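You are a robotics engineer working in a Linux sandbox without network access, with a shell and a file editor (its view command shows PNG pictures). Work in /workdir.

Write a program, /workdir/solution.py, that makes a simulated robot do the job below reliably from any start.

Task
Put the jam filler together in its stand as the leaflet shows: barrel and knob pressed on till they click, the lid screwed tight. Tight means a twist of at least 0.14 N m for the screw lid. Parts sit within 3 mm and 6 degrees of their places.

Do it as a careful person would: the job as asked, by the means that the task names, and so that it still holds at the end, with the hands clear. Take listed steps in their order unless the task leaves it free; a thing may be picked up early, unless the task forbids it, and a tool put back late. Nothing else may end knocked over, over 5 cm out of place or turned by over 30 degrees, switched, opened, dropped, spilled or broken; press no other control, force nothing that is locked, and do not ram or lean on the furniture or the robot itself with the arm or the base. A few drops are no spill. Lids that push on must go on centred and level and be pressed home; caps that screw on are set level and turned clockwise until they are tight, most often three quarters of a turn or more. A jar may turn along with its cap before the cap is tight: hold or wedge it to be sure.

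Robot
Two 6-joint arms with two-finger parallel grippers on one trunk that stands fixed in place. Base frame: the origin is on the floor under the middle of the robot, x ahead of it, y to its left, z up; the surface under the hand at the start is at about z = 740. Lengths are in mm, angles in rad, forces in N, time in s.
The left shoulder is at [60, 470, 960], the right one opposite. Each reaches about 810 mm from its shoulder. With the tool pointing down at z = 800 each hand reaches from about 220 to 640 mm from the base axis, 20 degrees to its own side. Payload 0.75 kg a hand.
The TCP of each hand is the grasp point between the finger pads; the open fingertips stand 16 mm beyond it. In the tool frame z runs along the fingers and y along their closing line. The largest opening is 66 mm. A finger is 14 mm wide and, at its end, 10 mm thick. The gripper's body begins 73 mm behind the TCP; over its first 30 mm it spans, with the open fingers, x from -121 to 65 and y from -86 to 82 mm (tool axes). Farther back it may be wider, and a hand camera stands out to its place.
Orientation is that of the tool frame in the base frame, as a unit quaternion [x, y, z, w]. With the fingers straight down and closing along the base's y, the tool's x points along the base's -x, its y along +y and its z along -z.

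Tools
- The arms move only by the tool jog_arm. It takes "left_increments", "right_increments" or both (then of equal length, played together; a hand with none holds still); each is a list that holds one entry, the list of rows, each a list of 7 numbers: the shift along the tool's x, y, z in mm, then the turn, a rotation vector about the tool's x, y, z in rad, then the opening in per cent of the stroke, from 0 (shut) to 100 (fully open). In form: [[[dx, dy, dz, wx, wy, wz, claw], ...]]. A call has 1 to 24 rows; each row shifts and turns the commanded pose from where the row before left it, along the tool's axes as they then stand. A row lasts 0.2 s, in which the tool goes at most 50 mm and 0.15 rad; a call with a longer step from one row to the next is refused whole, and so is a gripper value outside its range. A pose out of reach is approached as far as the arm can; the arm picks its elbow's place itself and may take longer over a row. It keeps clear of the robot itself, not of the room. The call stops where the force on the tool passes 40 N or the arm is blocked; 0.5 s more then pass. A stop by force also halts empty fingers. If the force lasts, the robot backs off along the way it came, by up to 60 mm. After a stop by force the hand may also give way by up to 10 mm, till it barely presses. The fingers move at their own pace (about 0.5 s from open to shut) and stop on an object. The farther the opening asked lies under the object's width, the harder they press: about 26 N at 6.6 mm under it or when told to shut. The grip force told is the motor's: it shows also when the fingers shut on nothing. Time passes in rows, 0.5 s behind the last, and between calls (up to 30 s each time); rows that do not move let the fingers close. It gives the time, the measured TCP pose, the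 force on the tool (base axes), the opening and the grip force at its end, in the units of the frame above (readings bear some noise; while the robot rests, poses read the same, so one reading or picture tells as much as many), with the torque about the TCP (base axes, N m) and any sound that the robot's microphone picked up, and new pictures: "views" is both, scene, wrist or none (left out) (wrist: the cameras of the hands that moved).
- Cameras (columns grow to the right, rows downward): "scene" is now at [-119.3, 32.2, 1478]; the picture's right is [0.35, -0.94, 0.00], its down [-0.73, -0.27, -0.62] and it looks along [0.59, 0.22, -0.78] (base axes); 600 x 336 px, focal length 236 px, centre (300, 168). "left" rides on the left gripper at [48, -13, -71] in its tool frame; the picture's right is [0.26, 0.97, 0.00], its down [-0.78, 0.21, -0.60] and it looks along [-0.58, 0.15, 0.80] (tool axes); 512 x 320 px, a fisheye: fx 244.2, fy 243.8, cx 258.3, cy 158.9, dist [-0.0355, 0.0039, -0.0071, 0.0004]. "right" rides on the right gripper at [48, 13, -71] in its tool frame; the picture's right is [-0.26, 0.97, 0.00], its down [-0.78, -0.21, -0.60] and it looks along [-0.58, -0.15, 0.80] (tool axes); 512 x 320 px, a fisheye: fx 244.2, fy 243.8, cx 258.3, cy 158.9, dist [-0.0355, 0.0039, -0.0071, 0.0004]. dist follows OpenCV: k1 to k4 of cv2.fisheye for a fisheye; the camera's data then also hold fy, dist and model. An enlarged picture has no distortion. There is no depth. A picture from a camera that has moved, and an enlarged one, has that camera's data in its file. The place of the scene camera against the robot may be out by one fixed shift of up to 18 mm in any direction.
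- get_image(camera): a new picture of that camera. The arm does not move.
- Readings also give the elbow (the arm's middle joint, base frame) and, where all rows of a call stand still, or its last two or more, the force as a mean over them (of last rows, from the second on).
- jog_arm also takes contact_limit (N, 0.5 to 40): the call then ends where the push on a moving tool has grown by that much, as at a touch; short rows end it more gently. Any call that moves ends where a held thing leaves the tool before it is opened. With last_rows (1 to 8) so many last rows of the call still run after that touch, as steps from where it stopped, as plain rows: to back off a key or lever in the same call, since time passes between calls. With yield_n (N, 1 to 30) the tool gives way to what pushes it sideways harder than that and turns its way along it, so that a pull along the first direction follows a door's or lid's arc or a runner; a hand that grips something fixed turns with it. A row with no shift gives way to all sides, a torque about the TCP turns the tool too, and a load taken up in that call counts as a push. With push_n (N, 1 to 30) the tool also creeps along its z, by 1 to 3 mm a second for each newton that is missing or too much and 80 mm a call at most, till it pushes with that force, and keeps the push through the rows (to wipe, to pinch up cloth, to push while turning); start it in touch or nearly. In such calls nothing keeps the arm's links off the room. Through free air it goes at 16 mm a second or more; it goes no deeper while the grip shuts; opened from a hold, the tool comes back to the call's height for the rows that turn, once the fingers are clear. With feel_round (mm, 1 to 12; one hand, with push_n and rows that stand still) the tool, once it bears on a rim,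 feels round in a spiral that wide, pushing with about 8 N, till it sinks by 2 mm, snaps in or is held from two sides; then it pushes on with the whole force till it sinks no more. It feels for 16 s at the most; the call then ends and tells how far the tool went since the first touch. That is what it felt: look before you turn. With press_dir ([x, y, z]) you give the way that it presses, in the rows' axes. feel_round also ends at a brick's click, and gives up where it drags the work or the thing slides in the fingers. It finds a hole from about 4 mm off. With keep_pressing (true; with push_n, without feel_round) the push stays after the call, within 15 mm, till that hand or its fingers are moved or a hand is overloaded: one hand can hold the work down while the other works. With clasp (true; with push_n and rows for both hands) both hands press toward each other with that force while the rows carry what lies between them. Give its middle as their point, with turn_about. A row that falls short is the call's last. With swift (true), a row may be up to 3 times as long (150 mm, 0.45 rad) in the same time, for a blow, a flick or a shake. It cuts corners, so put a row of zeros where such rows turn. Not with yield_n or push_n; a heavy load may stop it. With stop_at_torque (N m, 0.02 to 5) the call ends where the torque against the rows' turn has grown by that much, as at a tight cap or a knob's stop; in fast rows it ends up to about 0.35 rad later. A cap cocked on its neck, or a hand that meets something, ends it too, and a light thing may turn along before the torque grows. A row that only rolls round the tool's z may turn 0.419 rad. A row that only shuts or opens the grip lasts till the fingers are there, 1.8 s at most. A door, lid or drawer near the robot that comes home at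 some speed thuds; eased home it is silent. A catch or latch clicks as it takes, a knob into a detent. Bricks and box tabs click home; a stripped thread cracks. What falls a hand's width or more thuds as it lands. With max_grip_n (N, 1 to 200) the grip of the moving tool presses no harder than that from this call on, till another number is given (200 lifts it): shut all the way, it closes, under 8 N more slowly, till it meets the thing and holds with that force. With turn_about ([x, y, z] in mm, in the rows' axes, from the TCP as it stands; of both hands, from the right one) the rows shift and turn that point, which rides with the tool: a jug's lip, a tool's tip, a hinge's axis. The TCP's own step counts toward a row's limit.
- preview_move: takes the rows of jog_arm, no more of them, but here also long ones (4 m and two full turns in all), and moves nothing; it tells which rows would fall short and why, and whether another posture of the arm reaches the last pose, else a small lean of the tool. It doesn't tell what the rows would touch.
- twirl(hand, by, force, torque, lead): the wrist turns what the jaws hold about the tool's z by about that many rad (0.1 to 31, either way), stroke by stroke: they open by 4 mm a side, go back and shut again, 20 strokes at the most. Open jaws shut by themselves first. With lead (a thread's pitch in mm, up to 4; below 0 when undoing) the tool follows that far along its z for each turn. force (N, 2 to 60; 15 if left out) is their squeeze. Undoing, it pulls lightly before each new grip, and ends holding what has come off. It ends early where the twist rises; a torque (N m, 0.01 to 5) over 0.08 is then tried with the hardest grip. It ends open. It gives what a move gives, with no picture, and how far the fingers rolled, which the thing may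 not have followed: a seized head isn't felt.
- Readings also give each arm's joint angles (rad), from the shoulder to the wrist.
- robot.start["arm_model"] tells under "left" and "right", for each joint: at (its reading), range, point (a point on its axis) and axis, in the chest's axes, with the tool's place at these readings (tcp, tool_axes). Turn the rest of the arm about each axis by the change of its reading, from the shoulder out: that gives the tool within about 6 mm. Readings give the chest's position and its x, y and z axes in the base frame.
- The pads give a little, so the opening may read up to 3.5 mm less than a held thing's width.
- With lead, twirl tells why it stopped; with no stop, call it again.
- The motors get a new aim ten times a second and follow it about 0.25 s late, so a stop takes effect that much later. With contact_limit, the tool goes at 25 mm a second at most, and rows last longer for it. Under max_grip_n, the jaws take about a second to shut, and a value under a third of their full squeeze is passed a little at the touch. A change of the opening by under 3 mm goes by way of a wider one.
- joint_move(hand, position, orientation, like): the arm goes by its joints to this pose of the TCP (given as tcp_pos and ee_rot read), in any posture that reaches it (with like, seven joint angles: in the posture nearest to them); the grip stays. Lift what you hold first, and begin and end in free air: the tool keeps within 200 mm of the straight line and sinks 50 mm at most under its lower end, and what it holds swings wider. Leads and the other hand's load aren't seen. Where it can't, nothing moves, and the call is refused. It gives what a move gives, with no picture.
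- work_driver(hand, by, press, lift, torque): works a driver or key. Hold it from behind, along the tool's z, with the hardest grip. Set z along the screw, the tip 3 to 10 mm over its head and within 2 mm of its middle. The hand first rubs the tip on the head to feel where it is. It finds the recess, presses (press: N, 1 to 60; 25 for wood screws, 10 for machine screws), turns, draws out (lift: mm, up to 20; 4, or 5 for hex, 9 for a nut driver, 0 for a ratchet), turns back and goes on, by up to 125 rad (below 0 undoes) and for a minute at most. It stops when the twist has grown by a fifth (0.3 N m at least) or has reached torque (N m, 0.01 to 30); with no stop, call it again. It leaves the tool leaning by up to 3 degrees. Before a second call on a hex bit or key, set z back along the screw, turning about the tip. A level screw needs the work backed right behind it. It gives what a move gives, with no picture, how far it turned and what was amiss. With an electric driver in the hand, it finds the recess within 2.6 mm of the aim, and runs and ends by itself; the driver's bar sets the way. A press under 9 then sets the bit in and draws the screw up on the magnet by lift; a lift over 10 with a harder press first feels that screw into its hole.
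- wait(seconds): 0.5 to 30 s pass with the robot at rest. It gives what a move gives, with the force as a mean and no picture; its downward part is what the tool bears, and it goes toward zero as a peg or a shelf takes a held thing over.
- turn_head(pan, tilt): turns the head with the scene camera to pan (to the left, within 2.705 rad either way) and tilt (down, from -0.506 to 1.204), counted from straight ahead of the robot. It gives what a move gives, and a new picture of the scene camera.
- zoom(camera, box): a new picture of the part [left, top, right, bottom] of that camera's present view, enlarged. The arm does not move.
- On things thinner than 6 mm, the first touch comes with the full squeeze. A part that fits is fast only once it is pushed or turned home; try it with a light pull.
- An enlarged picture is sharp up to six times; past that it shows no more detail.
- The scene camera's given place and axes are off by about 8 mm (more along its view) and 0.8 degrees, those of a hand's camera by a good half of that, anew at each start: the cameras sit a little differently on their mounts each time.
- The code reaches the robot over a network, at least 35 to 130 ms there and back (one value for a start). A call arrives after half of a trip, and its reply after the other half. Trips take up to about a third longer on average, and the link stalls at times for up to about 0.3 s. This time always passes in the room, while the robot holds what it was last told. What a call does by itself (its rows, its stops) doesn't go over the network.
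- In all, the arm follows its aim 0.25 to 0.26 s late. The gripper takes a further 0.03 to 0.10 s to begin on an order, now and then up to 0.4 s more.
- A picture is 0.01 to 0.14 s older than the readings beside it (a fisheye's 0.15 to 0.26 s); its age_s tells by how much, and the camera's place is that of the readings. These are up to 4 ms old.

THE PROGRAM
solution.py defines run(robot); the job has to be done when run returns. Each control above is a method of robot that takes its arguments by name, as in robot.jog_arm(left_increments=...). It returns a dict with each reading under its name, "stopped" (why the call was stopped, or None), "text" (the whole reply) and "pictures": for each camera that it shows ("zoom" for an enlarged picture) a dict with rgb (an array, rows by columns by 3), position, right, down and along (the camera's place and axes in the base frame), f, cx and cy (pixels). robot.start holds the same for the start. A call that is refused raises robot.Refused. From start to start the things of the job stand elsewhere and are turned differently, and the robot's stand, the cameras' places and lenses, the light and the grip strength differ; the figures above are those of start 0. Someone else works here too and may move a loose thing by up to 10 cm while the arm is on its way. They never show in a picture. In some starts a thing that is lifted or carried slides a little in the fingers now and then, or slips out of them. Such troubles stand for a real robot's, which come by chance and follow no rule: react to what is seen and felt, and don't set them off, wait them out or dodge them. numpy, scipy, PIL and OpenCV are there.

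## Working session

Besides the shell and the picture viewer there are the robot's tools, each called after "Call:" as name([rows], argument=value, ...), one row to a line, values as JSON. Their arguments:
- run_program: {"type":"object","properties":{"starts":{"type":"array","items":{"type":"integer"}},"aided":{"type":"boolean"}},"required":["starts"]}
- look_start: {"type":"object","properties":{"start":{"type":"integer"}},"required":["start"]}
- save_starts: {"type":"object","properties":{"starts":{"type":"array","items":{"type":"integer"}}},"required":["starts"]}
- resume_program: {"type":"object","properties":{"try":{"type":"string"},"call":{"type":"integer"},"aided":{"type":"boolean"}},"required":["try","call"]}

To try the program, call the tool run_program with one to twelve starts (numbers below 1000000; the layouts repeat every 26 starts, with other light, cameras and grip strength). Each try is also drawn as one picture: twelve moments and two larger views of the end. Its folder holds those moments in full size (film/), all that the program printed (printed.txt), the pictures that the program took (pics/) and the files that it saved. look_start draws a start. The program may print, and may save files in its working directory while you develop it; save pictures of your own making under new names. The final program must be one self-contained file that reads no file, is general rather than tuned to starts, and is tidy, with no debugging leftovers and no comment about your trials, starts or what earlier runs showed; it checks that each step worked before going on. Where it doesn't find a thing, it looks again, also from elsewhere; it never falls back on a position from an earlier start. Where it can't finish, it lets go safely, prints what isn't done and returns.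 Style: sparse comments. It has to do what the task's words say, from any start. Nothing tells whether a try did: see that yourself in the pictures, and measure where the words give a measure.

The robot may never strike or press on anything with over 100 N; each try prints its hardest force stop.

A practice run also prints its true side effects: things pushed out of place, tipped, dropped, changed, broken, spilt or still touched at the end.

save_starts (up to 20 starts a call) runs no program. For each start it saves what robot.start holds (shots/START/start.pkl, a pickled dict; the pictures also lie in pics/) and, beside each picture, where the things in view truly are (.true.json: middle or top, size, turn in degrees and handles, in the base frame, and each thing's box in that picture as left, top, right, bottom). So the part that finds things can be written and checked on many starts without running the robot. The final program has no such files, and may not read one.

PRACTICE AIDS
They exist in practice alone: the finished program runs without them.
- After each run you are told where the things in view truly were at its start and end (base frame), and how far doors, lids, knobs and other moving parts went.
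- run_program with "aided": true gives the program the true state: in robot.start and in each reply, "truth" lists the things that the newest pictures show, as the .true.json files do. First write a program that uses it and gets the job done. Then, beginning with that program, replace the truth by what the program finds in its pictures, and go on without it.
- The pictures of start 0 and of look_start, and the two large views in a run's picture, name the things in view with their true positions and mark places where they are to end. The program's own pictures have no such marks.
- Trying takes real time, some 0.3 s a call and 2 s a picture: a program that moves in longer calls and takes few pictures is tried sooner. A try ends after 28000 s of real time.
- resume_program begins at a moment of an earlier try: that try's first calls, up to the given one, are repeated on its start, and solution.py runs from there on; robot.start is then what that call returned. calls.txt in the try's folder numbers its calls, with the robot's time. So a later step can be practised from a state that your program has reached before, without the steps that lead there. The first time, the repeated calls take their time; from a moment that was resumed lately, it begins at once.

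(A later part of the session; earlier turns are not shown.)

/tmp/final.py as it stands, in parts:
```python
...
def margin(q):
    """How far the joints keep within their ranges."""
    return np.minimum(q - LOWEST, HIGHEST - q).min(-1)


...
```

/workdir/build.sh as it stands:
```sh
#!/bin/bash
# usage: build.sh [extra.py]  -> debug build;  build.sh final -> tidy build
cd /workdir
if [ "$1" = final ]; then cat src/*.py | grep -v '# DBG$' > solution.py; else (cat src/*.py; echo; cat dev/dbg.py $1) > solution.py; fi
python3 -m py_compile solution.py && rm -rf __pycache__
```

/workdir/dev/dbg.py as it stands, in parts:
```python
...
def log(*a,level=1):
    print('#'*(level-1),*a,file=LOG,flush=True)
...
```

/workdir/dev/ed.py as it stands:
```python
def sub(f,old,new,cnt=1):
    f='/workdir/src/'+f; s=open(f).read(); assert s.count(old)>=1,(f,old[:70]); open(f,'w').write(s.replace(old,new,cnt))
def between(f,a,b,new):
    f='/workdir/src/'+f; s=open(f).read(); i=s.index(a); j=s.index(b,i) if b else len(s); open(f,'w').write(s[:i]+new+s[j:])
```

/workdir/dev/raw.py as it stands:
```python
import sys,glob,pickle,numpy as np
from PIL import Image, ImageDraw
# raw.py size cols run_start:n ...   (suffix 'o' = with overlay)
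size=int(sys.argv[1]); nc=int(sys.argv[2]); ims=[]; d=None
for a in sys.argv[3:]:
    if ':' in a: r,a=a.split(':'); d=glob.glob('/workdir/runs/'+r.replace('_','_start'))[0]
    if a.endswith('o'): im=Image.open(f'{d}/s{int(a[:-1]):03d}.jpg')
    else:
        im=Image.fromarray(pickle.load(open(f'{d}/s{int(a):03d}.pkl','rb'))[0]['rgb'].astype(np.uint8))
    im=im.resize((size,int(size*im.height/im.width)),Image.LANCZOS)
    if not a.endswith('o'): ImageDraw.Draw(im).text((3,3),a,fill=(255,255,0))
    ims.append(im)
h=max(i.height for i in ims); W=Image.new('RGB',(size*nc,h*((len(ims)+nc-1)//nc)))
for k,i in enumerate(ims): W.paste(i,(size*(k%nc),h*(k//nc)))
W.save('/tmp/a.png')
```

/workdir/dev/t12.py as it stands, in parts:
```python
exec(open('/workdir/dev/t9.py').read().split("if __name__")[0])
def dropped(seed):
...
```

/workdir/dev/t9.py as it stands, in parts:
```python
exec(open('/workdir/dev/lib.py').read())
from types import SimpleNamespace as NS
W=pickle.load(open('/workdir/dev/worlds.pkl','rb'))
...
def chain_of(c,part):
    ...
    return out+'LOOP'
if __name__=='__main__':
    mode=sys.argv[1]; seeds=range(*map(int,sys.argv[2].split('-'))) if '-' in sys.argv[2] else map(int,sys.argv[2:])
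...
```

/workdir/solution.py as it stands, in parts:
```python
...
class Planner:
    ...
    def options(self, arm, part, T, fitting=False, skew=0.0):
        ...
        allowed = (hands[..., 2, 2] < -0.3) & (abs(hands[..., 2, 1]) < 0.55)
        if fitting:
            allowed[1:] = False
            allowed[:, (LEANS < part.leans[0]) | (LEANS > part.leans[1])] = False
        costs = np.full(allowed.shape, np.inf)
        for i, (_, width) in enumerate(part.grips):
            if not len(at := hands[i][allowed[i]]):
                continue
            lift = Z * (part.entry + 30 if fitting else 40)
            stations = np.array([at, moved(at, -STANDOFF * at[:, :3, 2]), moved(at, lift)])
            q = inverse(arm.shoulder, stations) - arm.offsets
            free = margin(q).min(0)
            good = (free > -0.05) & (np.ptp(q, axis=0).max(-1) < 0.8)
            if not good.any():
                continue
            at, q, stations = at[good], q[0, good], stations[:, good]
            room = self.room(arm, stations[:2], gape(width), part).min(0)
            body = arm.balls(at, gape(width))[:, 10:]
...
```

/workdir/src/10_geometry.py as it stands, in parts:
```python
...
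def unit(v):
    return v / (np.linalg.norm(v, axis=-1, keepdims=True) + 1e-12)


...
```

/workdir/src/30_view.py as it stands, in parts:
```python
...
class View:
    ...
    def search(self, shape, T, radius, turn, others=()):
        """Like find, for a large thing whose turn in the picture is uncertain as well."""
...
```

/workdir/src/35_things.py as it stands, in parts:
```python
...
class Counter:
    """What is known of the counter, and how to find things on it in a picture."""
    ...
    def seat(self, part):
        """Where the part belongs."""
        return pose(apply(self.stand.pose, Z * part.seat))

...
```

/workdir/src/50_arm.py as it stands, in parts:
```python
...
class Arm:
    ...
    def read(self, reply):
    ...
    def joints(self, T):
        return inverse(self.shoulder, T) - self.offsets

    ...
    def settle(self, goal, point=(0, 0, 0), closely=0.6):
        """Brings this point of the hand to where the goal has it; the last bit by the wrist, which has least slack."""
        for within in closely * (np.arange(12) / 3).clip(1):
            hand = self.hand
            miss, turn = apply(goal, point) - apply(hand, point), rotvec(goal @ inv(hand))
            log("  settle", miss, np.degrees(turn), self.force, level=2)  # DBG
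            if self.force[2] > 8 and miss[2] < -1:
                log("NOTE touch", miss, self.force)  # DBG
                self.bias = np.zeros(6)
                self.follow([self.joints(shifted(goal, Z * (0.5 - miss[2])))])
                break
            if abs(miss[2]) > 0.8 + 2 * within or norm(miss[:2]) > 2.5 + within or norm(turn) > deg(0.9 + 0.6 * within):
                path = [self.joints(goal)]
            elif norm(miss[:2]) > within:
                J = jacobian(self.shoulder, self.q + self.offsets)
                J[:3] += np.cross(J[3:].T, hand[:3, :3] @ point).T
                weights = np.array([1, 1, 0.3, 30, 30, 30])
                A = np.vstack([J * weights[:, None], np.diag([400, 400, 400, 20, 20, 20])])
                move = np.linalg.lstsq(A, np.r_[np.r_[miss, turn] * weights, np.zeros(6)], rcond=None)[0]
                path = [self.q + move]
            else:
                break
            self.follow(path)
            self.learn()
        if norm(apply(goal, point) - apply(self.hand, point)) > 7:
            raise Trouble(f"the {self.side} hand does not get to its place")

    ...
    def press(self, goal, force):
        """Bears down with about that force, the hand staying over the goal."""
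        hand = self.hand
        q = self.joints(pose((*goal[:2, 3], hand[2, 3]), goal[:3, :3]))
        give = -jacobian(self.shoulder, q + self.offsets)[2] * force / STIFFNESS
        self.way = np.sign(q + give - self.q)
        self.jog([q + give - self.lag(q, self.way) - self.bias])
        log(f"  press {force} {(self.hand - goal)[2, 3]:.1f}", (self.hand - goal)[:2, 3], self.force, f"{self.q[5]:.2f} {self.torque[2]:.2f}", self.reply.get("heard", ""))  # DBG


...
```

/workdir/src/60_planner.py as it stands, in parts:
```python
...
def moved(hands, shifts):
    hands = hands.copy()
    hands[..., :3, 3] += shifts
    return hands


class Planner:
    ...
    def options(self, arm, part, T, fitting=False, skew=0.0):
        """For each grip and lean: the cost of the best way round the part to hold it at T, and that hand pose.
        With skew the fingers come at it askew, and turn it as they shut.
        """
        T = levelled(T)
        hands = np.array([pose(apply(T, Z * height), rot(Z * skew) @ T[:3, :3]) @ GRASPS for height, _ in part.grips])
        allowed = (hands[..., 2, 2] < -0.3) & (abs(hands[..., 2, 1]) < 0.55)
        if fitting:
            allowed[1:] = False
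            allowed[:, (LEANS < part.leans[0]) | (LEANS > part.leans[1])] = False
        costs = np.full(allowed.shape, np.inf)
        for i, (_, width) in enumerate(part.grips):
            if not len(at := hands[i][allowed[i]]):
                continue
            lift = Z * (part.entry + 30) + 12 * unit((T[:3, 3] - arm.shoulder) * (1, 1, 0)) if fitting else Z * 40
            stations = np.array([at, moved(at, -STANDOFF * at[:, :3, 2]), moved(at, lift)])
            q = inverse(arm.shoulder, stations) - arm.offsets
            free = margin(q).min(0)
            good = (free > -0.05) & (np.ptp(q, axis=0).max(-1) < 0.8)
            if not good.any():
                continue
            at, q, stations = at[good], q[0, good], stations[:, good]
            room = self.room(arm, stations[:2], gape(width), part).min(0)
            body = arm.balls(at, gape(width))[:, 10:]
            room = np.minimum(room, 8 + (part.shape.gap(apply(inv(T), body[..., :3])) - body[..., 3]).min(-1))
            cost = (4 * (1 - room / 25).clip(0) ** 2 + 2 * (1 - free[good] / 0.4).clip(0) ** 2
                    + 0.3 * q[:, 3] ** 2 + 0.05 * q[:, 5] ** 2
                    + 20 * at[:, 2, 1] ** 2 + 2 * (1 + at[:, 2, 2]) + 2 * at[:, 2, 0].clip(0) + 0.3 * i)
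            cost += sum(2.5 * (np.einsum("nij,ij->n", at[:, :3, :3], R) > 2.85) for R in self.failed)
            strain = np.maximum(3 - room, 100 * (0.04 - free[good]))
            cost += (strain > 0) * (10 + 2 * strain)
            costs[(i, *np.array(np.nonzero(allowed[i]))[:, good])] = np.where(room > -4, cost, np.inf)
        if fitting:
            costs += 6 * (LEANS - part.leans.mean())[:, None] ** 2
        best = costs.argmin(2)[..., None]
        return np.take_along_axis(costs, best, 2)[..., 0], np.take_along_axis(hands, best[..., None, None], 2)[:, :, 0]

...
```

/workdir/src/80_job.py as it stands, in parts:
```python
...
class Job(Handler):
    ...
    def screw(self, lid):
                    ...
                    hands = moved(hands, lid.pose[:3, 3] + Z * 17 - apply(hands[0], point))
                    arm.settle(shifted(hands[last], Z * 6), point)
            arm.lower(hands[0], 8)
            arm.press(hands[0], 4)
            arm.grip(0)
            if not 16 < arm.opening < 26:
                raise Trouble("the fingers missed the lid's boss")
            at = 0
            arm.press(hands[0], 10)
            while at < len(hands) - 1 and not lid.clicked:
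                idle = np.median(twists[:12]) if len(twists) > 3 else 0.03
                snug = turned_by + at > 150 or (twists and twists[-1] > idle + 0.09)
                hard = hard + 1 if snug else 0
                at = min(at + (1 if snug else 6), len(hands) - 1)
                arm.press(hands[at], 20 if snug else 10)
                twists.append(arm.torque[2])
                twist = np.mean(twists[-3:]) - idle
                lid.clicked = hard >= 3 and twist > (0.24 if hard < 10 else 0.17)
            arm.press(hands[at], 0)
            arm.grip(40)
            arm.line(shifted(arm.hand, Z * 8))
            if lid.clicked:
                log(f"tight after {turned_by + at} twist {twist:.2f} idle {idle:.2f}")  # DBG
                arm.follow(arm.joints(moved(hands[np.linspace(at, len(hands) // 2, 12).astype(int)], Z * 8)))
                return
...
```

```bash
cd /workdir; export OMP_NUM_THREADS=1; cat > /tmp/e.py <<'E'
exec(open('/workdir/dev/ed.py').read())
f='60_planner.py'
sub(f,'''            lift = Z * (part.entry + 30) + 12 * unit((T[:3, 3] - arm.shoulder) * (1, 1, 0)) if fitting else Z * 40
''','''            lift = Z * (part.entry + 30 if fitting else 40)
''')
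sub(f,'''            strain = np.maximum(''','''            if fitting:
                farther = moved(stations[2], 15 * unit((T[:3, 3] - arm.shoulder) * (1, 1, 0)))
                cost += 6 * (margin(arm.joints(farther)) < 0)
            strain = np.maximum(''')
E
python3 /tmp/e.py; cat > dev/t27.py <<'E'
src=open('/workdir/dev/t9.py').read().split("if __name__")[0]
if len(__import__('sys').argv)>1: src=src.replace('/workdir/dev/lib.py','/tmp/lib_old.py')
exec(src)
for s in range(26):
    c=Counter(); c.edge=W[s][0]
    for n,T in W[s][1].items(): getattr(c,n).pose=T.copy()
    out=f'{s} '
    for p in c.parts:
        out+=__import__('re').sub(r'\(.*?\)|\d:','',chain_of(c,p))+' '; c.built.append(p); p.pose=c.seat(p)
    print(out,flush=True)
E
(python3 dev/t27.py > /tmp/a.txt 2>&1 & python3 dev/t27.py old > /tmp/b.txt 2>&1; wait); diff /tmp/b.txt /tmp/a.txt; grep -c . /tmp/a.txt; grep "FAIL\|LOOP" /tmp/a.txt
```

```text
Still running in the background as job /tmp/bash_jobs.1000/3918c8927324 (pid 7084).
```

```bash
cat /tmp/bash_jobs.1000/3918c8927324/stdout /tmp/bash_jobs.1000/3918c8927324/stderr
```

```text
1,2c1,2
< 0 L40 L-90~L60>R10 R20 L20>R20 L60>L20>R10 R20 
< 1 L40 L0>R10 L0>R20 L0>R20 L0>R20 L20>R20 
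---
> 0 L40 L-90~L60>R10 R20 L20>R20 L60>L20>R20 R20 
> 1 L40 L10>R10 L0>R20 L0>R20 L10>R20 L20>R20 
4,15c4,15
< 3 L40 R20 L0>R10 R30 L0>R10 L20>R20 
< 4 L50~R40 L20>R10 L-110~L70>R10 R30 L20>R10 R30 
< 5 L70~R40 L0>R10 L20>R10 L0>R20 R30 R30 
< 6 R30 L10>R10 L10>R10 L0>R30 L10>R10 R20 
< 7 L30 L110~L70>R20 R10 L0>R10 L0>R20 L20>R20 
< 8 L40~R40 L0>R10 L120~R70>R10 L10>R10 R30 R20 
< 9 L-30~R40 L0>R10 L20>R10 R30 R30 R20 
< 10 R40 R20 R20 L0>R10 L0>R10 L0>R20 
< 11 L40 L30>R10 R20 L10>R10 R10 R30 
< 12 L70~R40 L120~R70>R10 R20 L0>R20 R20 L0>R20 
< 13 L40~R40 L10>R10 R10 L0>R20 L20>R10 L30>R20 
< 14 R40 L10>R10 L0>R10 L0>R20 L20>R10 R30 
---
> 3 L40 R20 L10>R10 R30 L20>R10 L20>R20 
> 4 L50~R40 L20>R10 L-100~L70>R20 R30 L20>R10 R30 
> 5 L70~R40 L10>R10 L20>R10 L0>R20 R30 R30 
> 6 R30 L10>R20 L10>R20 L0>R30 L0>R30 R20 
> 7 L30 L110~L70>R20 R10 L10>R20 L10>R10 L20>R20 
> 8 L40~R40 L10>R10 L120~R70>R10 L10>R10 R30 R20 
> 9 L-30~R40 L20>R10 L20>R10 R30 R30 R20 
> 10 R40 R20 R20 L20>R10 L10>R10 L10>R20 
> 11 L40 L30>R10 R20 L0>R20 R10 R30 
> 12 L70~R40 L120~R70>R10 R20 L10>R10 R20 L10>R20 
> 13 L40~R40 L20>R20 R10 L0>R20 L20>R10 L30>R20 
> 14 R40 L10>R10 L10>R10 L20>R20 L30>R10 R30 
17,26c17,26
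< 16 L70~R40 L10>R10 L10>R20 L10>R20 R30 R30 
< 17 L-30~R40 L20>R10 L0>R10 L10>R20 L10>R20 L10>R20 
< 18 L60~R40 L0>R10 L10>R10 L20>R20 R30 R20 
< 19 L40 R10 L0>R10 L0>R20 L10>R10 R30 
< 20 L70~R40 L0>R10 L0>R10 R30 L10>R10 R20 
< 21 L-30~R40 L10>R10 R20 R20 R30 L10>R20 
< 22 R30 L110~R60>R10 L70>R20 L0>R20 L20>R20 R30 
< 23 R30 L0>R10 L20>R10 L0>R20 L20>R10 L0>R20 
< 24 L70~R40 L0>R10 R20 R30 L10>R10 R20 
< 25 L-30~R40 L10>R10 L10>R20 L20>R20 L10>R20 R30 
---
> 16 L50~R40 L20>R20 L10>R20 L20>R20 R30 R30 
> 17 L-30~R40 L20>R10 L10>R20 L10>R20 L20>R20 L10>R20 
> 18 L60~R40 L10>R10 L10>R10 L20>R20 R30 R20 
> 19 L40 R10 L10>R10 L10>R20 L10>R10 R30 
> 20 L40~R40 L0>R20 L10>R10 R30 L20>R10 R20 
> 21 L-30~R40 L20>R10 R20 R20 R30 L20>R20 
> 22 R30 L110~R60>R10 L70>R20 L20>R20 L20>R20 R30 
> 23 R30 L10>R10 L20>R10 L10>R20 L20>R20 L10>R20 
> 24 L70~R40 L10>R10 R20 R30 L10>R20 R20 
> 25 L-30~R40 L20>R10 L10>R20 L20>R20 L20>R20 R30 
26
```

```bash
cd /workdir; cp -r src bak/src_043; ./build.sh; cat src/*.py | grep -v '# DBG$' > /tmp/final.py; python3 dev/lint.py /tmp/final.py | grep -v "shadows"
```

```text
attrs never read set()
```

Call:
run_program(starts=[184,185,186,187,188,189,190,191,192,193,204,209])

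```text
start 184: the program ran to its end; ended at 532 s after 467 calls; force stops 0; side effects: none; picture: runs/043_start184/film.png
truly, at the start (base frame, mm): filler stand middle [344.0, 18.0, 782.0], turned -162.0 degrees; long nozzle middle [561.0, 303.0, 781.0], turned 37.0 degrees; piston middle [317.0, 232.0, 796.0], turned -161.0 degrees; stop collar middle [556.0, -51.0, 746.0], turned -162.0 degrees; barrel middle [558.0, 28.0, 780.0], turned 56.0 degrees; screw lid middle [306.0, 156.0, 751.0], turned -63.0 degrees; knob middle [526.0, 195.0, 760.0], turned 173.0 degrees; drying board middle [440.0, 250.0, 777.0], turned -90.0 degrees
truly, at the end (base frame, mm): filler stand middle [344.0, 18.0, 782.0], turned -162.0 degrees; long nozzle middle [339.0, 30.0, 804.0], turned -30.0 degrees; piston middle [339.0, 31.0, 901.0], turned 130.0 degrees; stop collar middle [339.0, 30.0, 931.0], turned -140.0 degrees; barrel middle [339.0, 30.0, 875.0], turned 44.0 degrees; screw lid middle [339.0, 30.0, 914.0], turned -11.0 degrees; knob middle [339.0, 31.0, 959.0], turned 130.0 degrees
The jam filler is put together.

start 185: the program ran to its end; ended at 697 s after 608 calls; force stops 0; side effects: none; picture: runs/043_start185/film.png
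truly, at the start (base frame, mm): filler stand middle [369.0, -191.0, 782.0], turned 169.0 degrees; long nozzle middle [314.0, 339.0, 781.0], turned 113.0 degrees; piston middle [395.0, 273.0, 805.0], turned 102.0 degrees; stop collar middle [453.0, 434.0, 754.0], turned -29.0 degrees; barrel middle [505.0, 20.0, 780.0], turned 25.0 degrees; screw lid middle [350.0, 118.0, 751.0], turned -93.0 degrees; knob middle [520.0, 108.0, 751.0], turned -161.0 degrees; drying board middle [440.0, 300.0, 777.0], turned -90.0 degrees
truly, at the end (base frame, mm): filler stand middle [369.0, -191.0, 782.0], turned 169.0 degrees; long nozzle middle [372.0, -180.0, 804.0], turned 151.0 degrees; piston middle [371.0, -180.0, 901.0], turned 37.0 degrees; stop collar middle [371.0, -180.0, 931.0], turned 132.0 degrees; barrel middle [372.0, -180.0, 875.0], turned -34.0 degrees; screw lid middle [372.0, -180.0, 914.0], turned -157.0 degrees; knob middle [371.0, -180.0, 959.0], turned 157.0 degrees; drying board middle [440.0, 300.0, 777.0], turned -90.0 degrees
The jam filler is put together.

start 186: the program ran to its end; ended at 703 s after 607 calls; force stops 0; side effects: none; picture: runs/043_start186/film.png
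truly, at the start (base frame, mm): filler stand middle [491.0, -142.0, 782.0], turned -17.0 degrees; long nozzle middle [658.0, 75.0, 781.0], turned -42.0 degrees; piston middle [346.0, 312.0, 744.0], turned 118.0 degrees; stop collar middle [557.0, 357.0, 746.0], turned 151.0 degrees; barrel middle [408.0, 130.0, 780.0], turned -111.0 degrees; screw lid middle [524.0, 47.0, 756.0], turned -93.0 degrees; knob middle [436.0, 45.0, 751.0], turned 90.0 degrees; drying board middle [540.0, 200.0, 777.0], turned -90.0 degrees
truly, at the end (base frame, mm): filler stand middle [491.0, -142.0, 782.0], turned -17.0 degrees; long nozzle middle [487.0, -154.0, 804.0], turned -60.0 degrees; piston middle [487.0, -154.0, 902.0], turned 165.0 degrees; stop collar middle [487.0, -154.0, 931.0], turned 139.0 degrees; barrel middle [487.0, -154.0, 875.0], turned 164.0 degrees; screw lid middle [487.0, -154.0, 914.0], turned -149.0 degrees; knob middle [487.0, -154.0, 959.0], turned 72.0 degrees
The jam filler is put together.

start 187: the program ran to its end; ended at 669 s after 561 calls; force stops 0; side effects: none; picture: runs/043_start187/film.png
truly, at the start (base frame, mm): filler stand middle [522.0, -222.0, 782.0], turned -113.0 degrees; long nozzle middle [496.0, 152.0, 790.0], turned 34.0 degrees; piston middle [593.0, 177.0, 796.0], turned 144.0 degrees; stop collar middle [538.0, 2.0, 746.0], turned -146.0 degrees; barrel middle [436.0, 385.0, 780.0], turned -16.0 degrees; screw lid middle [312.0, 216.0, 751.0], turned 32.0 degrees; knob middle [375.0, 129.0, 760.0], turned 140.0 degrees; drying board middle [440.0, 200.0, 777.0], turned -90.0 degrees
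truly, at the end (base frame, mm): filler stand middle [522.0, -222.0, 782.0], turned -113.0 degrees; long nozzle middle [511.0, -216.0, 804.0], turned 83.0 degrees; piston middle [510.0, -216.0, 901.0], turned 71.0 degrees; stop collar middle [511.0, -217.0, 931.0], turned -165.0 degrees; barrel middle [511.0, -216.0, 875.0], turned -128.0 degrees; screw lid middle [511.0, -216.0, 914.0], turned -139.0 degrees; knob middle [510.0, -216.0, 959.0], turned 107.0 degrees
The jam filler is put together.

start 188: the program ran to its end; ended at 693 s after 554 calls; force stops 0; side effects: none; picture: runs/043_start188/film.png
truly, at the start (base frame, mm): filler stand middle [418.0, -115.0, 782.0], turned -152.0 degrees; long nozzle middle [310.0, 131.0, 781.0], turned 8.0 degrees; piston middle [519.0, 110.0, 805.0], turned -105.0 degrees; stop collar middle [445.0, 150.0, 755.0], turned 65.0 degrees; barrel middle [471.0, 239.0, 789.0], turned -142.0 degrees; screw lid middle [449.0, 343.0, 757.0], turned 68.0 degrees; knob middle [335.0, 42.0, 751.0], turned -37.0 degrees; drying board middle [440.0, 200.0, 777.0], turned -90.0 degrees; filler leaflet middle [738.0, 98.0, 873.0], turned -89.0 degrees
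truly, at the end (base frame, mm): filler stand middle [418.0, -115.0, 782.0], turned -152.0 degrees; long nozzle middle [412.0, -105.0, 804.0], turned -7.0 degrees; piston middle [412.0, -104.0, 901.0], turned -132.0 degrees; stop collar middle [412.0, -104.0, 931.0], turned 147.0 degrees; barrel middle [412.0, -105.0, 875.0], turned -154.0 degrees; screw lid middle [412.0, -105.0, 914.0], turned 70.0 degrees; knob middle [412.0, -104.0, 959.0], turned -51.0 degrees
The jam filler is put together.

start 189: the program ran to its end; ended at 930 s after 711 calls; force stops 0; side effects: none; picture: runs/043_start189/film.png
truly, at the start (base frame, mm): filler stand middle [382.0, -123.0, 782.0], turned -71.0 degrees; long nozzle middle [490.0, 231.0, 790.0], turned 30.0 degrees; piston middle [342.0, 41.0, 796.0], turned -85.0 degrees; stop collar middle [466.0, 399.0, 746.0], turned -19.0 degrees; barrel middle [603.0, 155.0, 763.0], turned -87.0 degrees; screw lid middle [299.0, 156.0, 751.0], turned 92.0 degrees; knob middle [525.0, 78.0, 760.0], turned -97.0 degrees; drying board middle [440.0, 200.0, 777.0], turned -90.0 degrees
truly, at the end (base frame, mm): filler stand middle [350.0, -185.0, 782.0], turned -68.0 degrees; long nozzle middle [338.0, -191.0, 804.0], turned -162.0 degrees; piston middle [338.0, -190.0, 902.0], turned -114.0 degrees; stop collar middle [338.0, -191.0, 931.0], turned -9.0 degrees; barrel middle [338.0, -191.0, 875.0], turned 89.0 degrees; screw lid middle [338.0, -191.0, 914.0], turned 144.0 degrees; knob middle [338.0, -190.0, 959.0], turned -137.0 degrees
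The jam filler is put together.

start 190: the program ran to its end; ended at 749 s after 611 calls; force stops 0; side effects: none; picture: runs/043_start190/film.png
truly, at the start (base frame, mm): filler stand middle [514.0, -247.0, 782.0], turned 127.0 degrees; long nozzle middle [502.0, 180.0, 790.0], turned 32.0 degrees; piston middle [610.0, 27.0, 766.0], turned -62.0 degrees; stop collar middle [339.0, 79.0, 753.0], turned -119.0 degrees; barrel middle [302.0, 210.0, 780.0], turned 16.0 degrees; screw lid middle [420.0, 322.0, 751.0], turned -24.0 degrees; knob middle [349.0, -121.0, 751.0], turned 106.0 degrees; drying board middle [440.0, 150.0, 777.0], turned -90.0 degrees
truly, at the end (base frame, mm): filler stand middle [514.0, -247.0, 782.0], turned 127.0 degrees; long nozzle middle [524.0, -240.0, 804.0], turned -160.0 degrees; piston middle [523.0, -241.0, 901.0], turned 67.0 degrees; stop collar middle [523.0, -240.0, 931.0], turned 94.0 degrees; barrel middle [524.0, -240.0, 875.0], turned -76.0 degrees; screw lid middle [524.0, -240.0, 914.0], turned -51.0 degrees; knob middle [523.0, -241.0, 959.0], turned 148.0 degrees
The jam filler is put together.

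start 191: the program ran to its end; ended at 648 s after 548 calls; force stops 0; side effects: none; picture: runs/043_start191/film.png
truly, at the start (base frame, mm): filler stand middle [487.0, -129.0, 782.0], turned -100.0 degrees; long nozzle middle [565.0, 253.0, 781.0], turned 149.0 degrees; piston middle [583.0, 140.0, 796.0], turned -153.0 degrees; stop collar middle [408.0, 82.0, 755.0], turned 165.0 degrees; barrel middle [308.0, 235.0, 780.0], turned -115.0 degrees; screw lid middle [300.0, 122.0, 751.0], turned 78.0 degrees; knob middle [383.0, 25.0, 751.0], turned 19.0 degrees; drying board middle [440.0, 200.0, 777.0], turned -90.0 degrees
truly, at the end (base frame, mm): filler stand middle [487.0, -129.0, 782.0], turned -100.0 degrees; long nozzle middle [474.0, -127.0, 804.0], turned 72.0 degrees; piston middle [474.0, -127.0, 901.0], turned 180.0 degrees; stop collar middle [474.0, -127.0, 931.0], turned 148.0 degrees; barrel middle [474.0, -127.0, 875.0], turned -96.0 degrees; screw lid middle [474.0, -127.0, 914.0], turned -28.0 degrees; knob middle [474.0, -127.0, 959.0], turned 6.0 degrees
The jam filler is put together.

start 192: the program ran to its end; ended at 599 s after 522 calls; force stops 0; side effects: none; picture: runs/043_start192/film.png
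truly, at the start (base frame, mm): filler stand middle [495.0, -201.0, 782.0], turned 97.0 degrees; long nozzle middle [312.0, 196.0, 781.0], turned -64.0 degrees; piston middle [496.0, -22.0, 796.0], turned 100.0 degrees; stop collar middle [474.0, 347.0, 746.0], turned -50.0 degrees; barrel middle [310.0, 90.0, 780.0], turned 156.0 degrees; screw lid middle [473.0, 182.0, 760.0], turned -107.0 degrees; knob middle [569.0, 187.0, 751.0], turned 129.0 degrees; drying board middle [440.0, 150.0, 777.0], turned -90.0 degrees; filler leaflet middle [741.0, 31.0, 873.0], turned -84.0 degrees
truly, at the end (base frame, mm): filler stand middle [496.0, -201.0, 782.0], turned 97.0 degrees; long nozzle middle [509.0, -198.0, 804.0], turned 166.0 degrees; piston middle [509.0, -199.0, 901.0], turned 77.0 degrees; stop collar middle [509.0, -199.0, 931.0], turned -75.0 degrees; barrel middle [509.0, -198.0, 875.0], turned 99.0 degrees; screw lid middle [509.0, -198.0, 914.0], turned 83.0 degrees; knob middle [509.0, -199.0, 959.0], turned 108.0 degrees
The jam filler is put together.

start 193: the program ran to its end; ended at 682 s after 538 calls; force stops 0; side effects: none; picture: runs/043_start193/film.png
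truly, at the start (base frame, mm): filler stand middle [396.0, -151.0, 782.0], turned -18.0 degrees; long nozzle middle [562.0, 194.0, 781.0], turned 28.0 degrees; piston middle [297.0, 81.0, 796.0], turned -98.0 degrees; stop collar middle [513.0, -232.0, 746.0], turned -62.0 degrees; barrel middle [584.0, 71.0, 780.0], turned 84.0 degrees; screw lid middle [295.0, 161.0, 751.0], turned -55.0 degrees; knob middle [509.0, -21.0, 751.0], turned -57.0 degrees; drying board middle [440.0, 150.0, 777.0], turned -90.0 degrees
truly, at the end (base frame, mm): filler stand middle [396.0, -151.0, 782.0], turned -18.0 degrees; long nozzle middle [392.0, -162.0, 804.0], turned -76.0 degrees; piston middle [392.0, -162.0, 901.0], turned -146.0 degrees; stop collar middle [392.0, -162.0, 931.0], turned -35.0 degrees; barrel middle [392.0, -162.0, 875.0], turned 33.0 degrees; screw lid middle [392.0, -162.0, 914.0], turned -93.0 degrees; knob middle [392.0, -162.0, 959.0], turned -23.0 degrees
The jam filler is put together.

start 204: the program ran to its end; ended at 857 s after 702 calls; force stops 1, the hardest at 40 N; side effects: none; picture: runs/043_start204/film.png
truly, at the start (base frame, mm): filler stand middle [551.0, -173.0, 782.0], turned 12.0 degrees; long nozzle middle [379.0, 118.0, 781.0], turned -55.0 degrees; piston middle [462.0, 433.0, 752.0], turned 4.0 degrees; stop collar middle [563.0, 114.0, 755.0], turned -135.0 degrees; barrel middle [629.0, 373.0, 763.0], turned 133.0 degrees; screw lid middle [352.0, 312.0, 751.0], turned -90.0 degrees; knob middle [499.0, 17.0, 751.0], turned -20.0 degrees; drying board middle [490.0, 200.0, 777.0], turned -90.0 degrees
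truly, at the end (base frame, mm): filler stand middle [551.0, -173.0, 782.0], turned 12.0 degrees; long nozzle middle [553.0, -185.0, 804.0], turned 179.0 degrees; piston middle [553.0, -185.0, 901.0], turned 96.0 degrees; stop collar middle [553.0, -185.0, 931.0], turned 178.0 degrees; barrel middle [553.0, -185.0, 875.0], turned -42.0 degrees; screw lid middle [553.0, -185.0, 914.0], turned -105.0 degrees; knob middle [553.0, -185.0, 959.0], turned -35.0 degrees
The jam filler is put together.

start 209: the program ran to its end; ended at 729 s after 662 calls; force stops 0; side effects: none; picture: runs/043_start209/film.png
truly, at the start (base frame, mm): filler stand middle [498.0, -99.0, 782.0], turned -91.0 degrees; long nozzle middle [531.0, 422.0, 781.0], turned 64.0 degrees; piston middle [409.0, 314.0, 805.0], turned -121.0 degrees; stop collar middle [374.0, 452.0, 746.0], turned 4.0 degrees; barrel middle [418.0, 155.0, 789.0], turned 10.0 degrees; screw lid middle [309.0, 190.0, 751.0], turned 38.0 degrees; knob middle [554.0, 77.0, 751.0], turned -31.0 degrees; drying board middle [440.0, 250.0, 777.0], turned -90.0 degrees; filler leaflet middle [736.0, 84.0, 873.0], turned -85.0 degrees
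truly, at the end (base frame, mm): filler stand middle [498.0, -99.0, 782.0], turned -91.0 degrees; long nozzle middle [486.0, -98.0, 804.0], turned 4.0 degrees; piston middle [485.0, -98.0, 901.0], turned 68.0 degrees; stop collar middle [485.0, -98.0, 931.0], turned -62.0 degrees; barrel middle [486.0, -98.0, 875.0], turned -118.0 degrees; screw lid middle [486.0, -98.0, 914.0], turned -99.0 degrees; knob middle [485.0, -98.0, 959.0], turned -42.0 degrees
The jam filler is put together.
```

```bash
cd /workdir; for s in runs/043_start*; do echo "${s:14} $(grep -c snap <(grep HEARD $s/log.txt)) $(grep -h 'tight after\|TROUBLE\|REPLAN\|NOTE touch\|tight route' $s/log.txt | cut -c1-75 | tr '\n' ';')"; done; grep -h "  flat" runs/043*/log.txt | awk '{printf "%s/%s/%s ", $2,$4,$6}'; echo; grep -B16 -A1 "force on the tool" runs/043_start204/log.txt | cut -c1-170
```

```text
184 2  tight after 133 twist 0.24 idle 0.04;
185 2  TROUBLE the barrel is not where it was; tight after 131 twist 0.31 idle 0.04;   tight route -5.956675471121173;   tight route -0.6613280406653601;
186 2  tight after 134 twist 0.24 idle 0.03;
187 2  tight after 131 twist 0.28 idle 0.04;
188 2    tight route -8.501584951823546;   tight route -5.375899228631084;   tight route -8.492033160840023; tight after 131 twist 0.28 idle 0.04;   tight route -8.5;
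189 2  TROUBLE the left arm was stopped (stopped (left hand): the held thing left; NOTE touch [-1.   1.7 -3.9] [ 1.6 -2.7  8.5]; tight after 131 twist 0.28 idle 0.06;
190 2  NOTE touch [-1.  -1.2 -3.5] [ 1.7 -0.7 12.8]; tight after 131 twist 0.37 idle 0.04;
191 2  tight after 131 twist 0.29 idle 0.04;
192 2  tight after 132 twist 0.25 idle 0.04;
193 2  TROUBLE the left arm was stopped (stopped (left hand): the held thing left; tight after 131 twist 0.30 idle 0.03;
204 2  TROUBLE the right arm was stopped (stopped in row 1 (right hand): the forc; tight after 9 twist 0.24 idle 0.03;
209 2  NOTE touch [-0.6  0.4 -4.1] [-5.2  5.3 13.8]; tight after 152 twist 0.17 idle 0.06;   tight route -4.111856624102391;   tight route -0.08248706427342611;
0.76/0.76/70.5 0.80/0.80/70.5 0.44/0.76/108.3 0.29/0.68/108.4 0.69/0.69/99.0 0.72/0.72/98.7 0.67/0.67/68.6 0.66/0.66/69.1 0.68/0.68/68.9 0.67/0.67/69.2 0.65/0.65/69.9 0.71/0.71/70.0 0.66/0.66/89.9 0.70/0.70/89.9 0.59/0.59/90.2 0.59/0.59/90.2 0.70/0.70/69.2 0.71/0.71/69.2 0.74/0.75/100.6 0.61/0.64/101.3 0.68/0.68/70.4 0.60/0.60/70.4 0.70/0.71/68.9 0.70/0.70/68.7 0.73/0.73/69.3 0.68/0.68/69.2 0.71/0.71/89.8 0.72/0.72/89.8 0.71/0.71/90.2 0.65/0.65/90.1 0.78/0.78/98.6 0.77/0.77/98.6 
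#   settle [-2.  -0.5  3.1] [-0.2  0.2  0.2] [10.   5.7  0.2]
#   settle [-1.7 -0.2 -1.2] [-0.3  0.5  0. ] [7.3 4.2 0.4]
#   settle [-0.1  0.4 -1.8] [-0.3  0.2 -0.2] [ 6.7  2.9 -0.2]
#   lower 5.8 4.5 [-2.5 -1.5] [-8.7 -5.2 -2.2] 
#   lower 3.8 3.3 [ 0.1 -0.4] [-7.5 -4.8 -1.7] 
#   lower 1.8 2.4 [-1.5  1.2] [11.   5.   1.3] 
#   lower -0.2 1.6 [-0.9  1.1] [-7.9 -3.6  0.2] 
#   lower -2.2 1.6 [-0.6  1.3] [-8.  -4.   2.5] 
#   lower -4.2 1.5 [-0.4  1.3] [-10.   -4.2   4.5] 
#   lower -6.2 1.5 [0.6 0.9] [ 4.1  3.4 10.5] 
   lowered to 1.5 [0.6 0.9] [ 4.1  3.4 10.5]
   press 4 1.0 [0.1 1.1] [-10.3  -4.2  11. ] -2.75 -0.06 
   press 10 1.1 [1.1 0.1] [ 4.5  2.5 27. ] -2.75 -0.04 
   press 10 0.9 [0.9 0.1] [ 8.3  4.9 27.7] -2.15 0.05 
   press 10 0.5 [1.4 0.6] [-6.5 -2.5 16.8] -1.55 0.04 
   press 10 0.5 [ 1.4 -0.4] [ 7.9  4.1 26.2] -0.97 0.29 
 TROUBLE the right arm was stopped (stopped in row 1 (right hand): the force on the tool passed its limit at 40 N (the readings are from after the stop); the commanded po
 checkpoint trouble 506
```

```bash
cd /workdir; for s in 204 209; do echo == $s; grep -v '^#' runs/043_start$s/log.txt | sed -n '/stroke/,/tight after/p' | grep -v survey | cut -c1-100 | sed 's/^ *press /p/; s/\[[^]]*\] \[[^]]* \([-0-9.]*\) *\]/F\1/' | tr '\n' '|' | cut -c1-3600; echo; done
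```

```text
== 204
 stroke right pitch 0 span 27| sight lid 0.78 [ 0.5 -0.2 -0.4] tilt 0.9 hover 155.7| sight lid 0.80 [-1.6 -0.3  0.1] tilt 0.2 hover 156.1|   lowered to 1.2 F5.4|p4 1.0 F5.7 -2.74 0.01 |p10 1.0 F22.1 -2.75 -0.04 |p10 0.7 F15.5 -2.15 0.00 |p10 0.2 F22.3 -1.56 0.06 |p10 -0.0 F21.2 -0.95 0.03 |p10 -0.0 F20.1 -0.35 0.06 |p10 -0.3 F13.8 0.25 0.04 |p10 -0.7 F22.1 0.85 0.03 |p10 -1.0 F16.1 1.45 0.03 |p10 -1.5 F21.9 2.05 0.02 |p10 -1.8 F23.3 2.65 0.05 |p0 -1.4 F5.5 2.65 0.04 | sight lid 0.79 [-0.5  0.4 -2.9] tilt 0.3 hover 153.2|   lowered to 1.4 F8.1|p4 1.4 F9.1 -2.75 -0.02 |p10 1.4 F14.5 -2.75 -0.05 |p10 1.0 F13.8 -2.15 0.05 |p10 0.7 F17.8 -1.55 0.04 |p10 0.5 F15.4 -0.95 0.06 |p10 0.2 F -0.35 0.03 |p10 0.1 F20.1 0.24 0.06 |p10 -0.2 F15.9 0.85 0.04 |p10 -0.7 F19.9 1.45 0.05 |p10 -1.0 F13.4 2.05 0.00 |p10 -1.3 F20.4 2.65 0.02 |p0 -1.0 F1.1 2.65 0.04 | sight lid 0.75 [ 0.2  0.4 -2.5] tilt 0.3 hover 150.7|   lowered to 1.5 F10.5|p4 1.0 F -2.75 -0.06 |p10 1.1 F -2.75 -0.04 |p10 0.9 F27.7 -2.15 0.05 |p10 0.5 F16.8 -1.55 0.04 |p10 0.5 F26.2 -0.97 0.29 | TROUBLE the right arm was stopped (stopped in row 1 (right hand): the force on the tool passed its | checkpoint trouble 506|   on the stand? 0.82 [ 555.7 -187.9  905. ]| assembly 0.68 [ 1.5 -3.6 -0.2] tilt 0.6|   parts 0.72 [ 0.4  0.1 -0.5] tilt 0.5| inspect lid 0.73 [-0.3 -0.1  0.4] tilt 0.3| stroke right pitch 0 span 27| sight lid 0.79 [-0.1 -0.1 -0.2] tilt 0.8 hover 149.7| sight lid 0.78 [-1.3 -0.2 -0.1] tilt 0.3 hover 149.8|   lowered to 1.1 F9.8|p4 1.3 F3.3 -2.75 -0.08 |p10 1.4 F11.7 -2.75 -0.03 |p10 1.2 F17.4 -2.16 0.19 |p20 1.2 F21.2 -2.07 0.24 |p20 1.2 F23.6 -1.97 0.30 |p20 1.2 F26.5 -1.87 0.28 |p0 1.7 F-2.5 -1.85 0.05 | tight after 9 twist 0.24 idle 0.03|

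== 209
 stroke right pitch 4 span 15| sight lid 0.80 [0.5 0.3 0.2] tilt 0.6 hover 157.0| sight lid 0.73 [0.2 0.5 0.2] tilt 0.6 hover 157.3|   lowered to 0.9 F10.1|p4 0.7 F7.5 -1.55 -0.06 |p10 1.7 F17.4 -1.55 -0.01 |p10 0.3 F9.3 -0.96 0.05 |p10 0.1 F7.6 -0.35 0.06 |p10 -0.1 F14.8 0.26 0.07 |p10 -0.4 F14.1 0.87 0.07 |p10 -0.6 F13.9 1.47 0.07 |p0 -0.8 F2.7 1.48 0.02 | sight lid 0.70 [-0.4 -0.  -1.6] tilt 0.7 hover 155.6|   lowered to 1.0 F9.9|p4 0.9 F4.3 -1.55 0.03 |p10 1.2 F21.5 -1.54 0.03 |p10 0.8 F8.9 -0.95 0.03 |p10 0.6 F4.8 -0.35 0.06 |p10 0.6 F15.9 0.27 0.06 |p10 0.2 F14.6 0.88 0.05 |p10 -0.3 F13.9 1.48 0.07 |p0 7.1 F-4.3 1.48 0.03 | sight lid 0.69 [ 0.   0.1 -1.4] tilt 0.8 hover 154.2|   lowered to 1.0 F|p4 0.8 F -1.55 -0.03 |p10 0.8 F24.7 -1.55 0.01 |p10 0.4 F13.5 -0.95 0.03 |p10 -0.1 F13.4 -0.35 0.04 |p10 -0.2 F24.3 0.26 0.03 |p10 -0.5 F16.3 0.88 0.07 |p10 -0.5 F16.9 1.47 0.10 |p0 -0.5 F0.9 1.48 0.00 | sight lid 0.71 [ 0.4  0.  -1.7] tilt 0.7 hover 152.5|   lowered to 1.4 F|p4 1.3 F7.4 -1.55 -0.02 |p10 2.2 F16.2 -1.55 0.01 |p10 1.8 F11.2 -0.96 0.01 |p10 1.5 F9.1 -0.35 0.04 |p10 1.3 F13.9 0.27 0.07 |p10 0.9 F14.2 0.87 0.07 |p10 0.7 F 1.48 0.04 |p0 0.6 F10.4 1.48 0.03 | sight lid 0.71 [ 0.1  0.7 -1.2] tilt 0.7 hover 151.4|   lowered to 0.8 F10.9|p4 1.0 F1.5 -1.55 0.02 |p10 1.9 F -1.55 0.06 |p10 1.4 F4.7 -0.96 0.11 |p10 0.8 F7.7 -0.35 0.09 |p10 1.1 F 0.26 0.16 |p20 0.9 F21.3 0.35 0.21 |p20 0.6 F29.1 0.45 0.23 |p20 0.5 F30.4 0.56 0.24 |p20 0.5 F22.1 0.66 0.28 |p20 0.5 F28.7 0.76 0.28 |p20 0.6 F19.6 0.86 0.22 |p20 0.4 F22.3 0.96 0.25 |p20 0.5 F 1.06 0.21 |p20 0.5 F 1.16 0.24 |p20 0.6 F19.9 1.26 0.25 |p0 0.9 F-3.6 1.28 0.00 | tight after 152 twist 0.17 idle 0.06|
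```

```bash
cd /workdir; cat > dev/x.py <<'E'
import glob,re,numpy as np
rows=[]
for f in sorted(glob.glob('runs/03[68]*/log.txt')+glob.glob('runs/04*/log.txt')):
    t=open(f).read()
    if ' stroke' not in t or 'tight after' not in t: continue
    t=t[t.index(' stroke'):t.index('tight after')+40]
    P=[(int(m[1]),float(m[2].split()[2]),float(m[3])) for m in re.finditer(r'press (\d+) \S+ \[.*?\] \[(.*?)\] \S+ (\S+)',t)]
    i=next((k for k,p in enumerate(P) if p[0]==20),None)
    if i is None: continue
    a=[p[1] for p in P[:i] if p[0]==10]; b=[p[1] for p in P[i:] if p[0]==20]
    rows.append((np.median(a[-4:]),np.mean(b),max(b),float(re.search(r'twist (\S+)',t)[1]),max(p[2] for p in P),len(b)))
R=np.array(sorted(rows)); np.set_printoptions(precision=2,suppress=True,linewidth=150)
for k in np.array_split(R,7): print(len(k),k.mean(0),'maxF',k[:,2].max(),'min twist',k[:,3].min(),'min peak',k[:,4].min())
print(R[-6:])
E
python3 dev/x.py
```

```text
9 [12.55 26.09 29.42  0.27  0.36  4.89] maxF 33.2 min twist 0.17 min peak 0.28
9 [14.68 27.76 29.43  0.29  0.37  3.11] maxF 33.5 min twist 0.24 min peak 0.32
9 [15.4  27.   29.02  0.28  0.37  3.22] maxF 34.6 min twist 0.25 min peak 0.3
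9 [16.35 28.86 31.06  0.3   0.39  3.11] maxF 34.1 min twist 0.25 min peak 0.31
9 [16.9  28.51 30.9   0.28  0.38  3.33] maxF 34.2 min twist 0.24 min peak 0.3
9 [18.01 28.36 30.37  0.28  0.37  3.22] maxF 34.1 min twist 0.25 min peak 0.33
8 [19.99 29.36 32.01  0.29  0.38  3.38] maxF 34.8 min twist 0.24 min peak 0.29
[[19.45 33.73 34.8   0.31  0.42  3.  ]
 [19.95 30.93 32.3   0.35  0.46  3.  ]
 [20.   31.57 32.6   0.29  0.34  3.  ]
 [20.15 28.53 31.4   0.34  0.47  3.  ]
 [20.45 26.93 32.5   0.26  0.39  3.  ]
 [21.2  29.03 34.2   0.27  0.36  3.  ]]
```

```bash
cd /workdir; cat > /tmp/e.py <<'E'
exec(open('/workdir/dev/ed.py').read())
f='80_job.py'
sub(f,'''            arm.press(hands[0], 10)
''','''            arm.press(hands[0], 10)
            loads = [arm.force[2]]
''')
sub(f,'''                arm.press(hands[at], 20 if snug else 10)
                twists.append(arm.torque[2])
''','''                arm.press(hands[at], 10 + snug * np.clip(31 - np.median(loads[-4:]), 4, 10))
                loads += [] if snug else [arm.force[2]]
                twists.append(arm.torque[2])
''')
sub(f,'''(twists and twists[-1] > idle + 0.09)''','''(len(twists) > 0 and twists[-1] > idle + 0.09)''')
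sub('50_arm.py','log(f"  press {force} ','log(f"  press {force:.0f} ')
E
python3 /tmp/e.py; for s in 189 190 209; do grep -B4 -A6 "NOTE touch" runs/043_start$s/log.txt | grep -v '\[s' | cut -c1-110; echo; done; grep -B5 -A12 "TROUBLE" runs/043_start189/log.txt | grep -v '^#' | cut -c1-120
```

```text
#   sunk -1.0
#   settle [-1.1  1.7 -4.3] [ 0.3  0.4 -0.1] [ 8.1 -6.1  2.5]
#   settle [-1.   1.7 -3.9] [ 0.5  0.6 -0.1] [ 1.6 -2.7  8.5]
 NOTE touch [-1.   1.7 -3.9] [ 1.6 -2.7  8.5]
 gripped 5.5 force 33.1
 load 0.71 [-0.7 -0.6  6. ] [-0.1  0.3 -0.3]
#   lower 6.7 4.0 [-1.2 -0.4] [ 1.  -1.2  0.1] 
#   lower 4.7 3.5 [-0.9  0.6] [-1.4  0.1 -0.8] 
#   lower 2.7 4.5 [-0.1  0.1] [-4.8  5.1 -0.5] 

   parts 0.36 [ 1.8  0.2 -0.9] tilt 1.8
#   settle [  2.    1.7 -22.3] [-0.1 -0.2 -0.1] [-6.2 -2.  -3.4]
#   settle [-1.  -1.2 -3.5] [-0.2  0.5 -0.2] [ 1.7 -0.7 12.8]
 NOTE touch [-1.  -1.2 -3.5] [ 1.7 -0.7 12.8]
 load 0.83 [0.1 0.4 0.1] [-0.2 -0.1  0. ]
 assembly 0.55 [-3.6  2.7  8. ] tilt 1.2
   parts 0.53 [-0.2  0.1  0.8] tilt 1.5
 miss [-4.3 -0.5 -6.8]

 sight lid 0.76 [ 0.2 -0.1  0.4] tilt 0.4 hover 0.2
#   sunk -4.0
#   settle [-0.6  0.4 -4.1] [ 0.3  0.3 -0. ] [-5.2  5.3 13.8]
 NOTE touch [-0.6  0.4 -4.1] [-5.2  5.3 13.8]
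 gripped 53.1 force 32.5
 load 0.71 [-0.9 -1.   3.7] [ 0.2  0.6 -0. ]
#   lower 8.6 8.5 [0.3 0.3] [-2.7  3.8  1.5] 
#   lower 6.6 5.6 [-0.5  0.3] [-2.7  5.   0.9] 
#   lower 4.6 5.4 [ 0.2 -1.9] [ 1.6 -1.9  0.2] 

 sight nozzle 0.83 [-0.   0.2  0.2] tilt 0.0 hover -0.7
 gripped 50.9 force 32.9
 TROUBLE the left arm was stopped (stopped (left hand): the held thing left the tool; the commanded pose is now the meas
 checkpoint trouble 117
 survey board 0.78 [441.  200.5 737.8]
 survey stand 0.83 [ 338.4 -191.2  740.5]
 survey knob 0.90 (array([524.6,  77.6, 760.5]), 0)
```

```bash
cd /workdir; cat > /tmp/e.py <<'E'
exec(open('/workdir/dev/ed.py').read())
f='50_arm.py'
sub(f,'''        for within in closely * (np.arange(12) / 3).clip(1):
            hand = self.hand
''','''        for attempt in range(12):
            hand, within = self.hand, closely * max(1, attempt / 3)
''')
sub(f,'if self.force[2] > 8 and miss[2] < -1:','if self.force[2] > (8 if attempt else 16) and miss[2] < -1:')
E
python3 /tmp/e.py; grep -B12 -A16 "NOTE touch" runs/043_start190/log.txt | grep -v 'settle\|lower' | cut -c1-110; echo; grep -h "^   parts" runs/04[13]*/log.txt | awk '{print $2}' | sort -n | head -12 | tr '\n' ' '; grep -h "^ assembly" runs/04[13]*/log.txt | awk '{print $2}' | sort -n | head -12 | tr '\n' ' '; grep -c "^ assembly" runs/04[13]*/log.txt | cut -d: -f2 | paste -sd+ | bc
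```

```text
 sight lid 0.81 [0.3 0.4 0.6] tilt 0.3 hover 4.3
#    [s58]
#   sunk -3.0
 gripped 53.2 force 31.4
 load 0.80 [ 0.4 -0.6 -0.7] [-0.2 -0.   0. ]
#    [s59]
 assembly 0.47 [ 3.5 -0.4 -6.6] tilt 0.8
   parts 0.36 [ 1.8  0.2 -0.9] tilt 1.8
#    [s60]
 NOTE touch [-1.  -1.2 -3.5] [ 1.7 -0.7 12.8]
 load 0.83 [0.1 0.4 0.1] [-0.2 -0.1  0. ]
#    [s61]
 assembly 0.55 [-3.6  2.7  8. ] tilt 1.2
   parts 0.53 [-0.2  0.1  0.8] tilt 1.5
#    [s62]
 miss [-4.3 -0.5 -6.8]
 load 0.82 [0.1 0.1 0.2] [-0.   0.1 -0. ]
#    [s63]
 assembly 0.61 [-1.5 -2.4 -1.1] tilt 0.3
   parts 0.57 [-0.3 -0.2  1.6] tilt 0.5

0.36 0.45 0.47 0.49 0.49 0.50 0.52 0.53 0.53 0.53 0.54 0.54 0.45 0.47 0.52 0.52 0.53 0.55 0.55 0.56 0.57 0.58 0.58 0.59 bash: bc: command not found
```

```bash
cd /workdir; python3 dev/raw.py 420 3 043_190:60o 62o 64o 60 62 64
```

```text
(no output)
```

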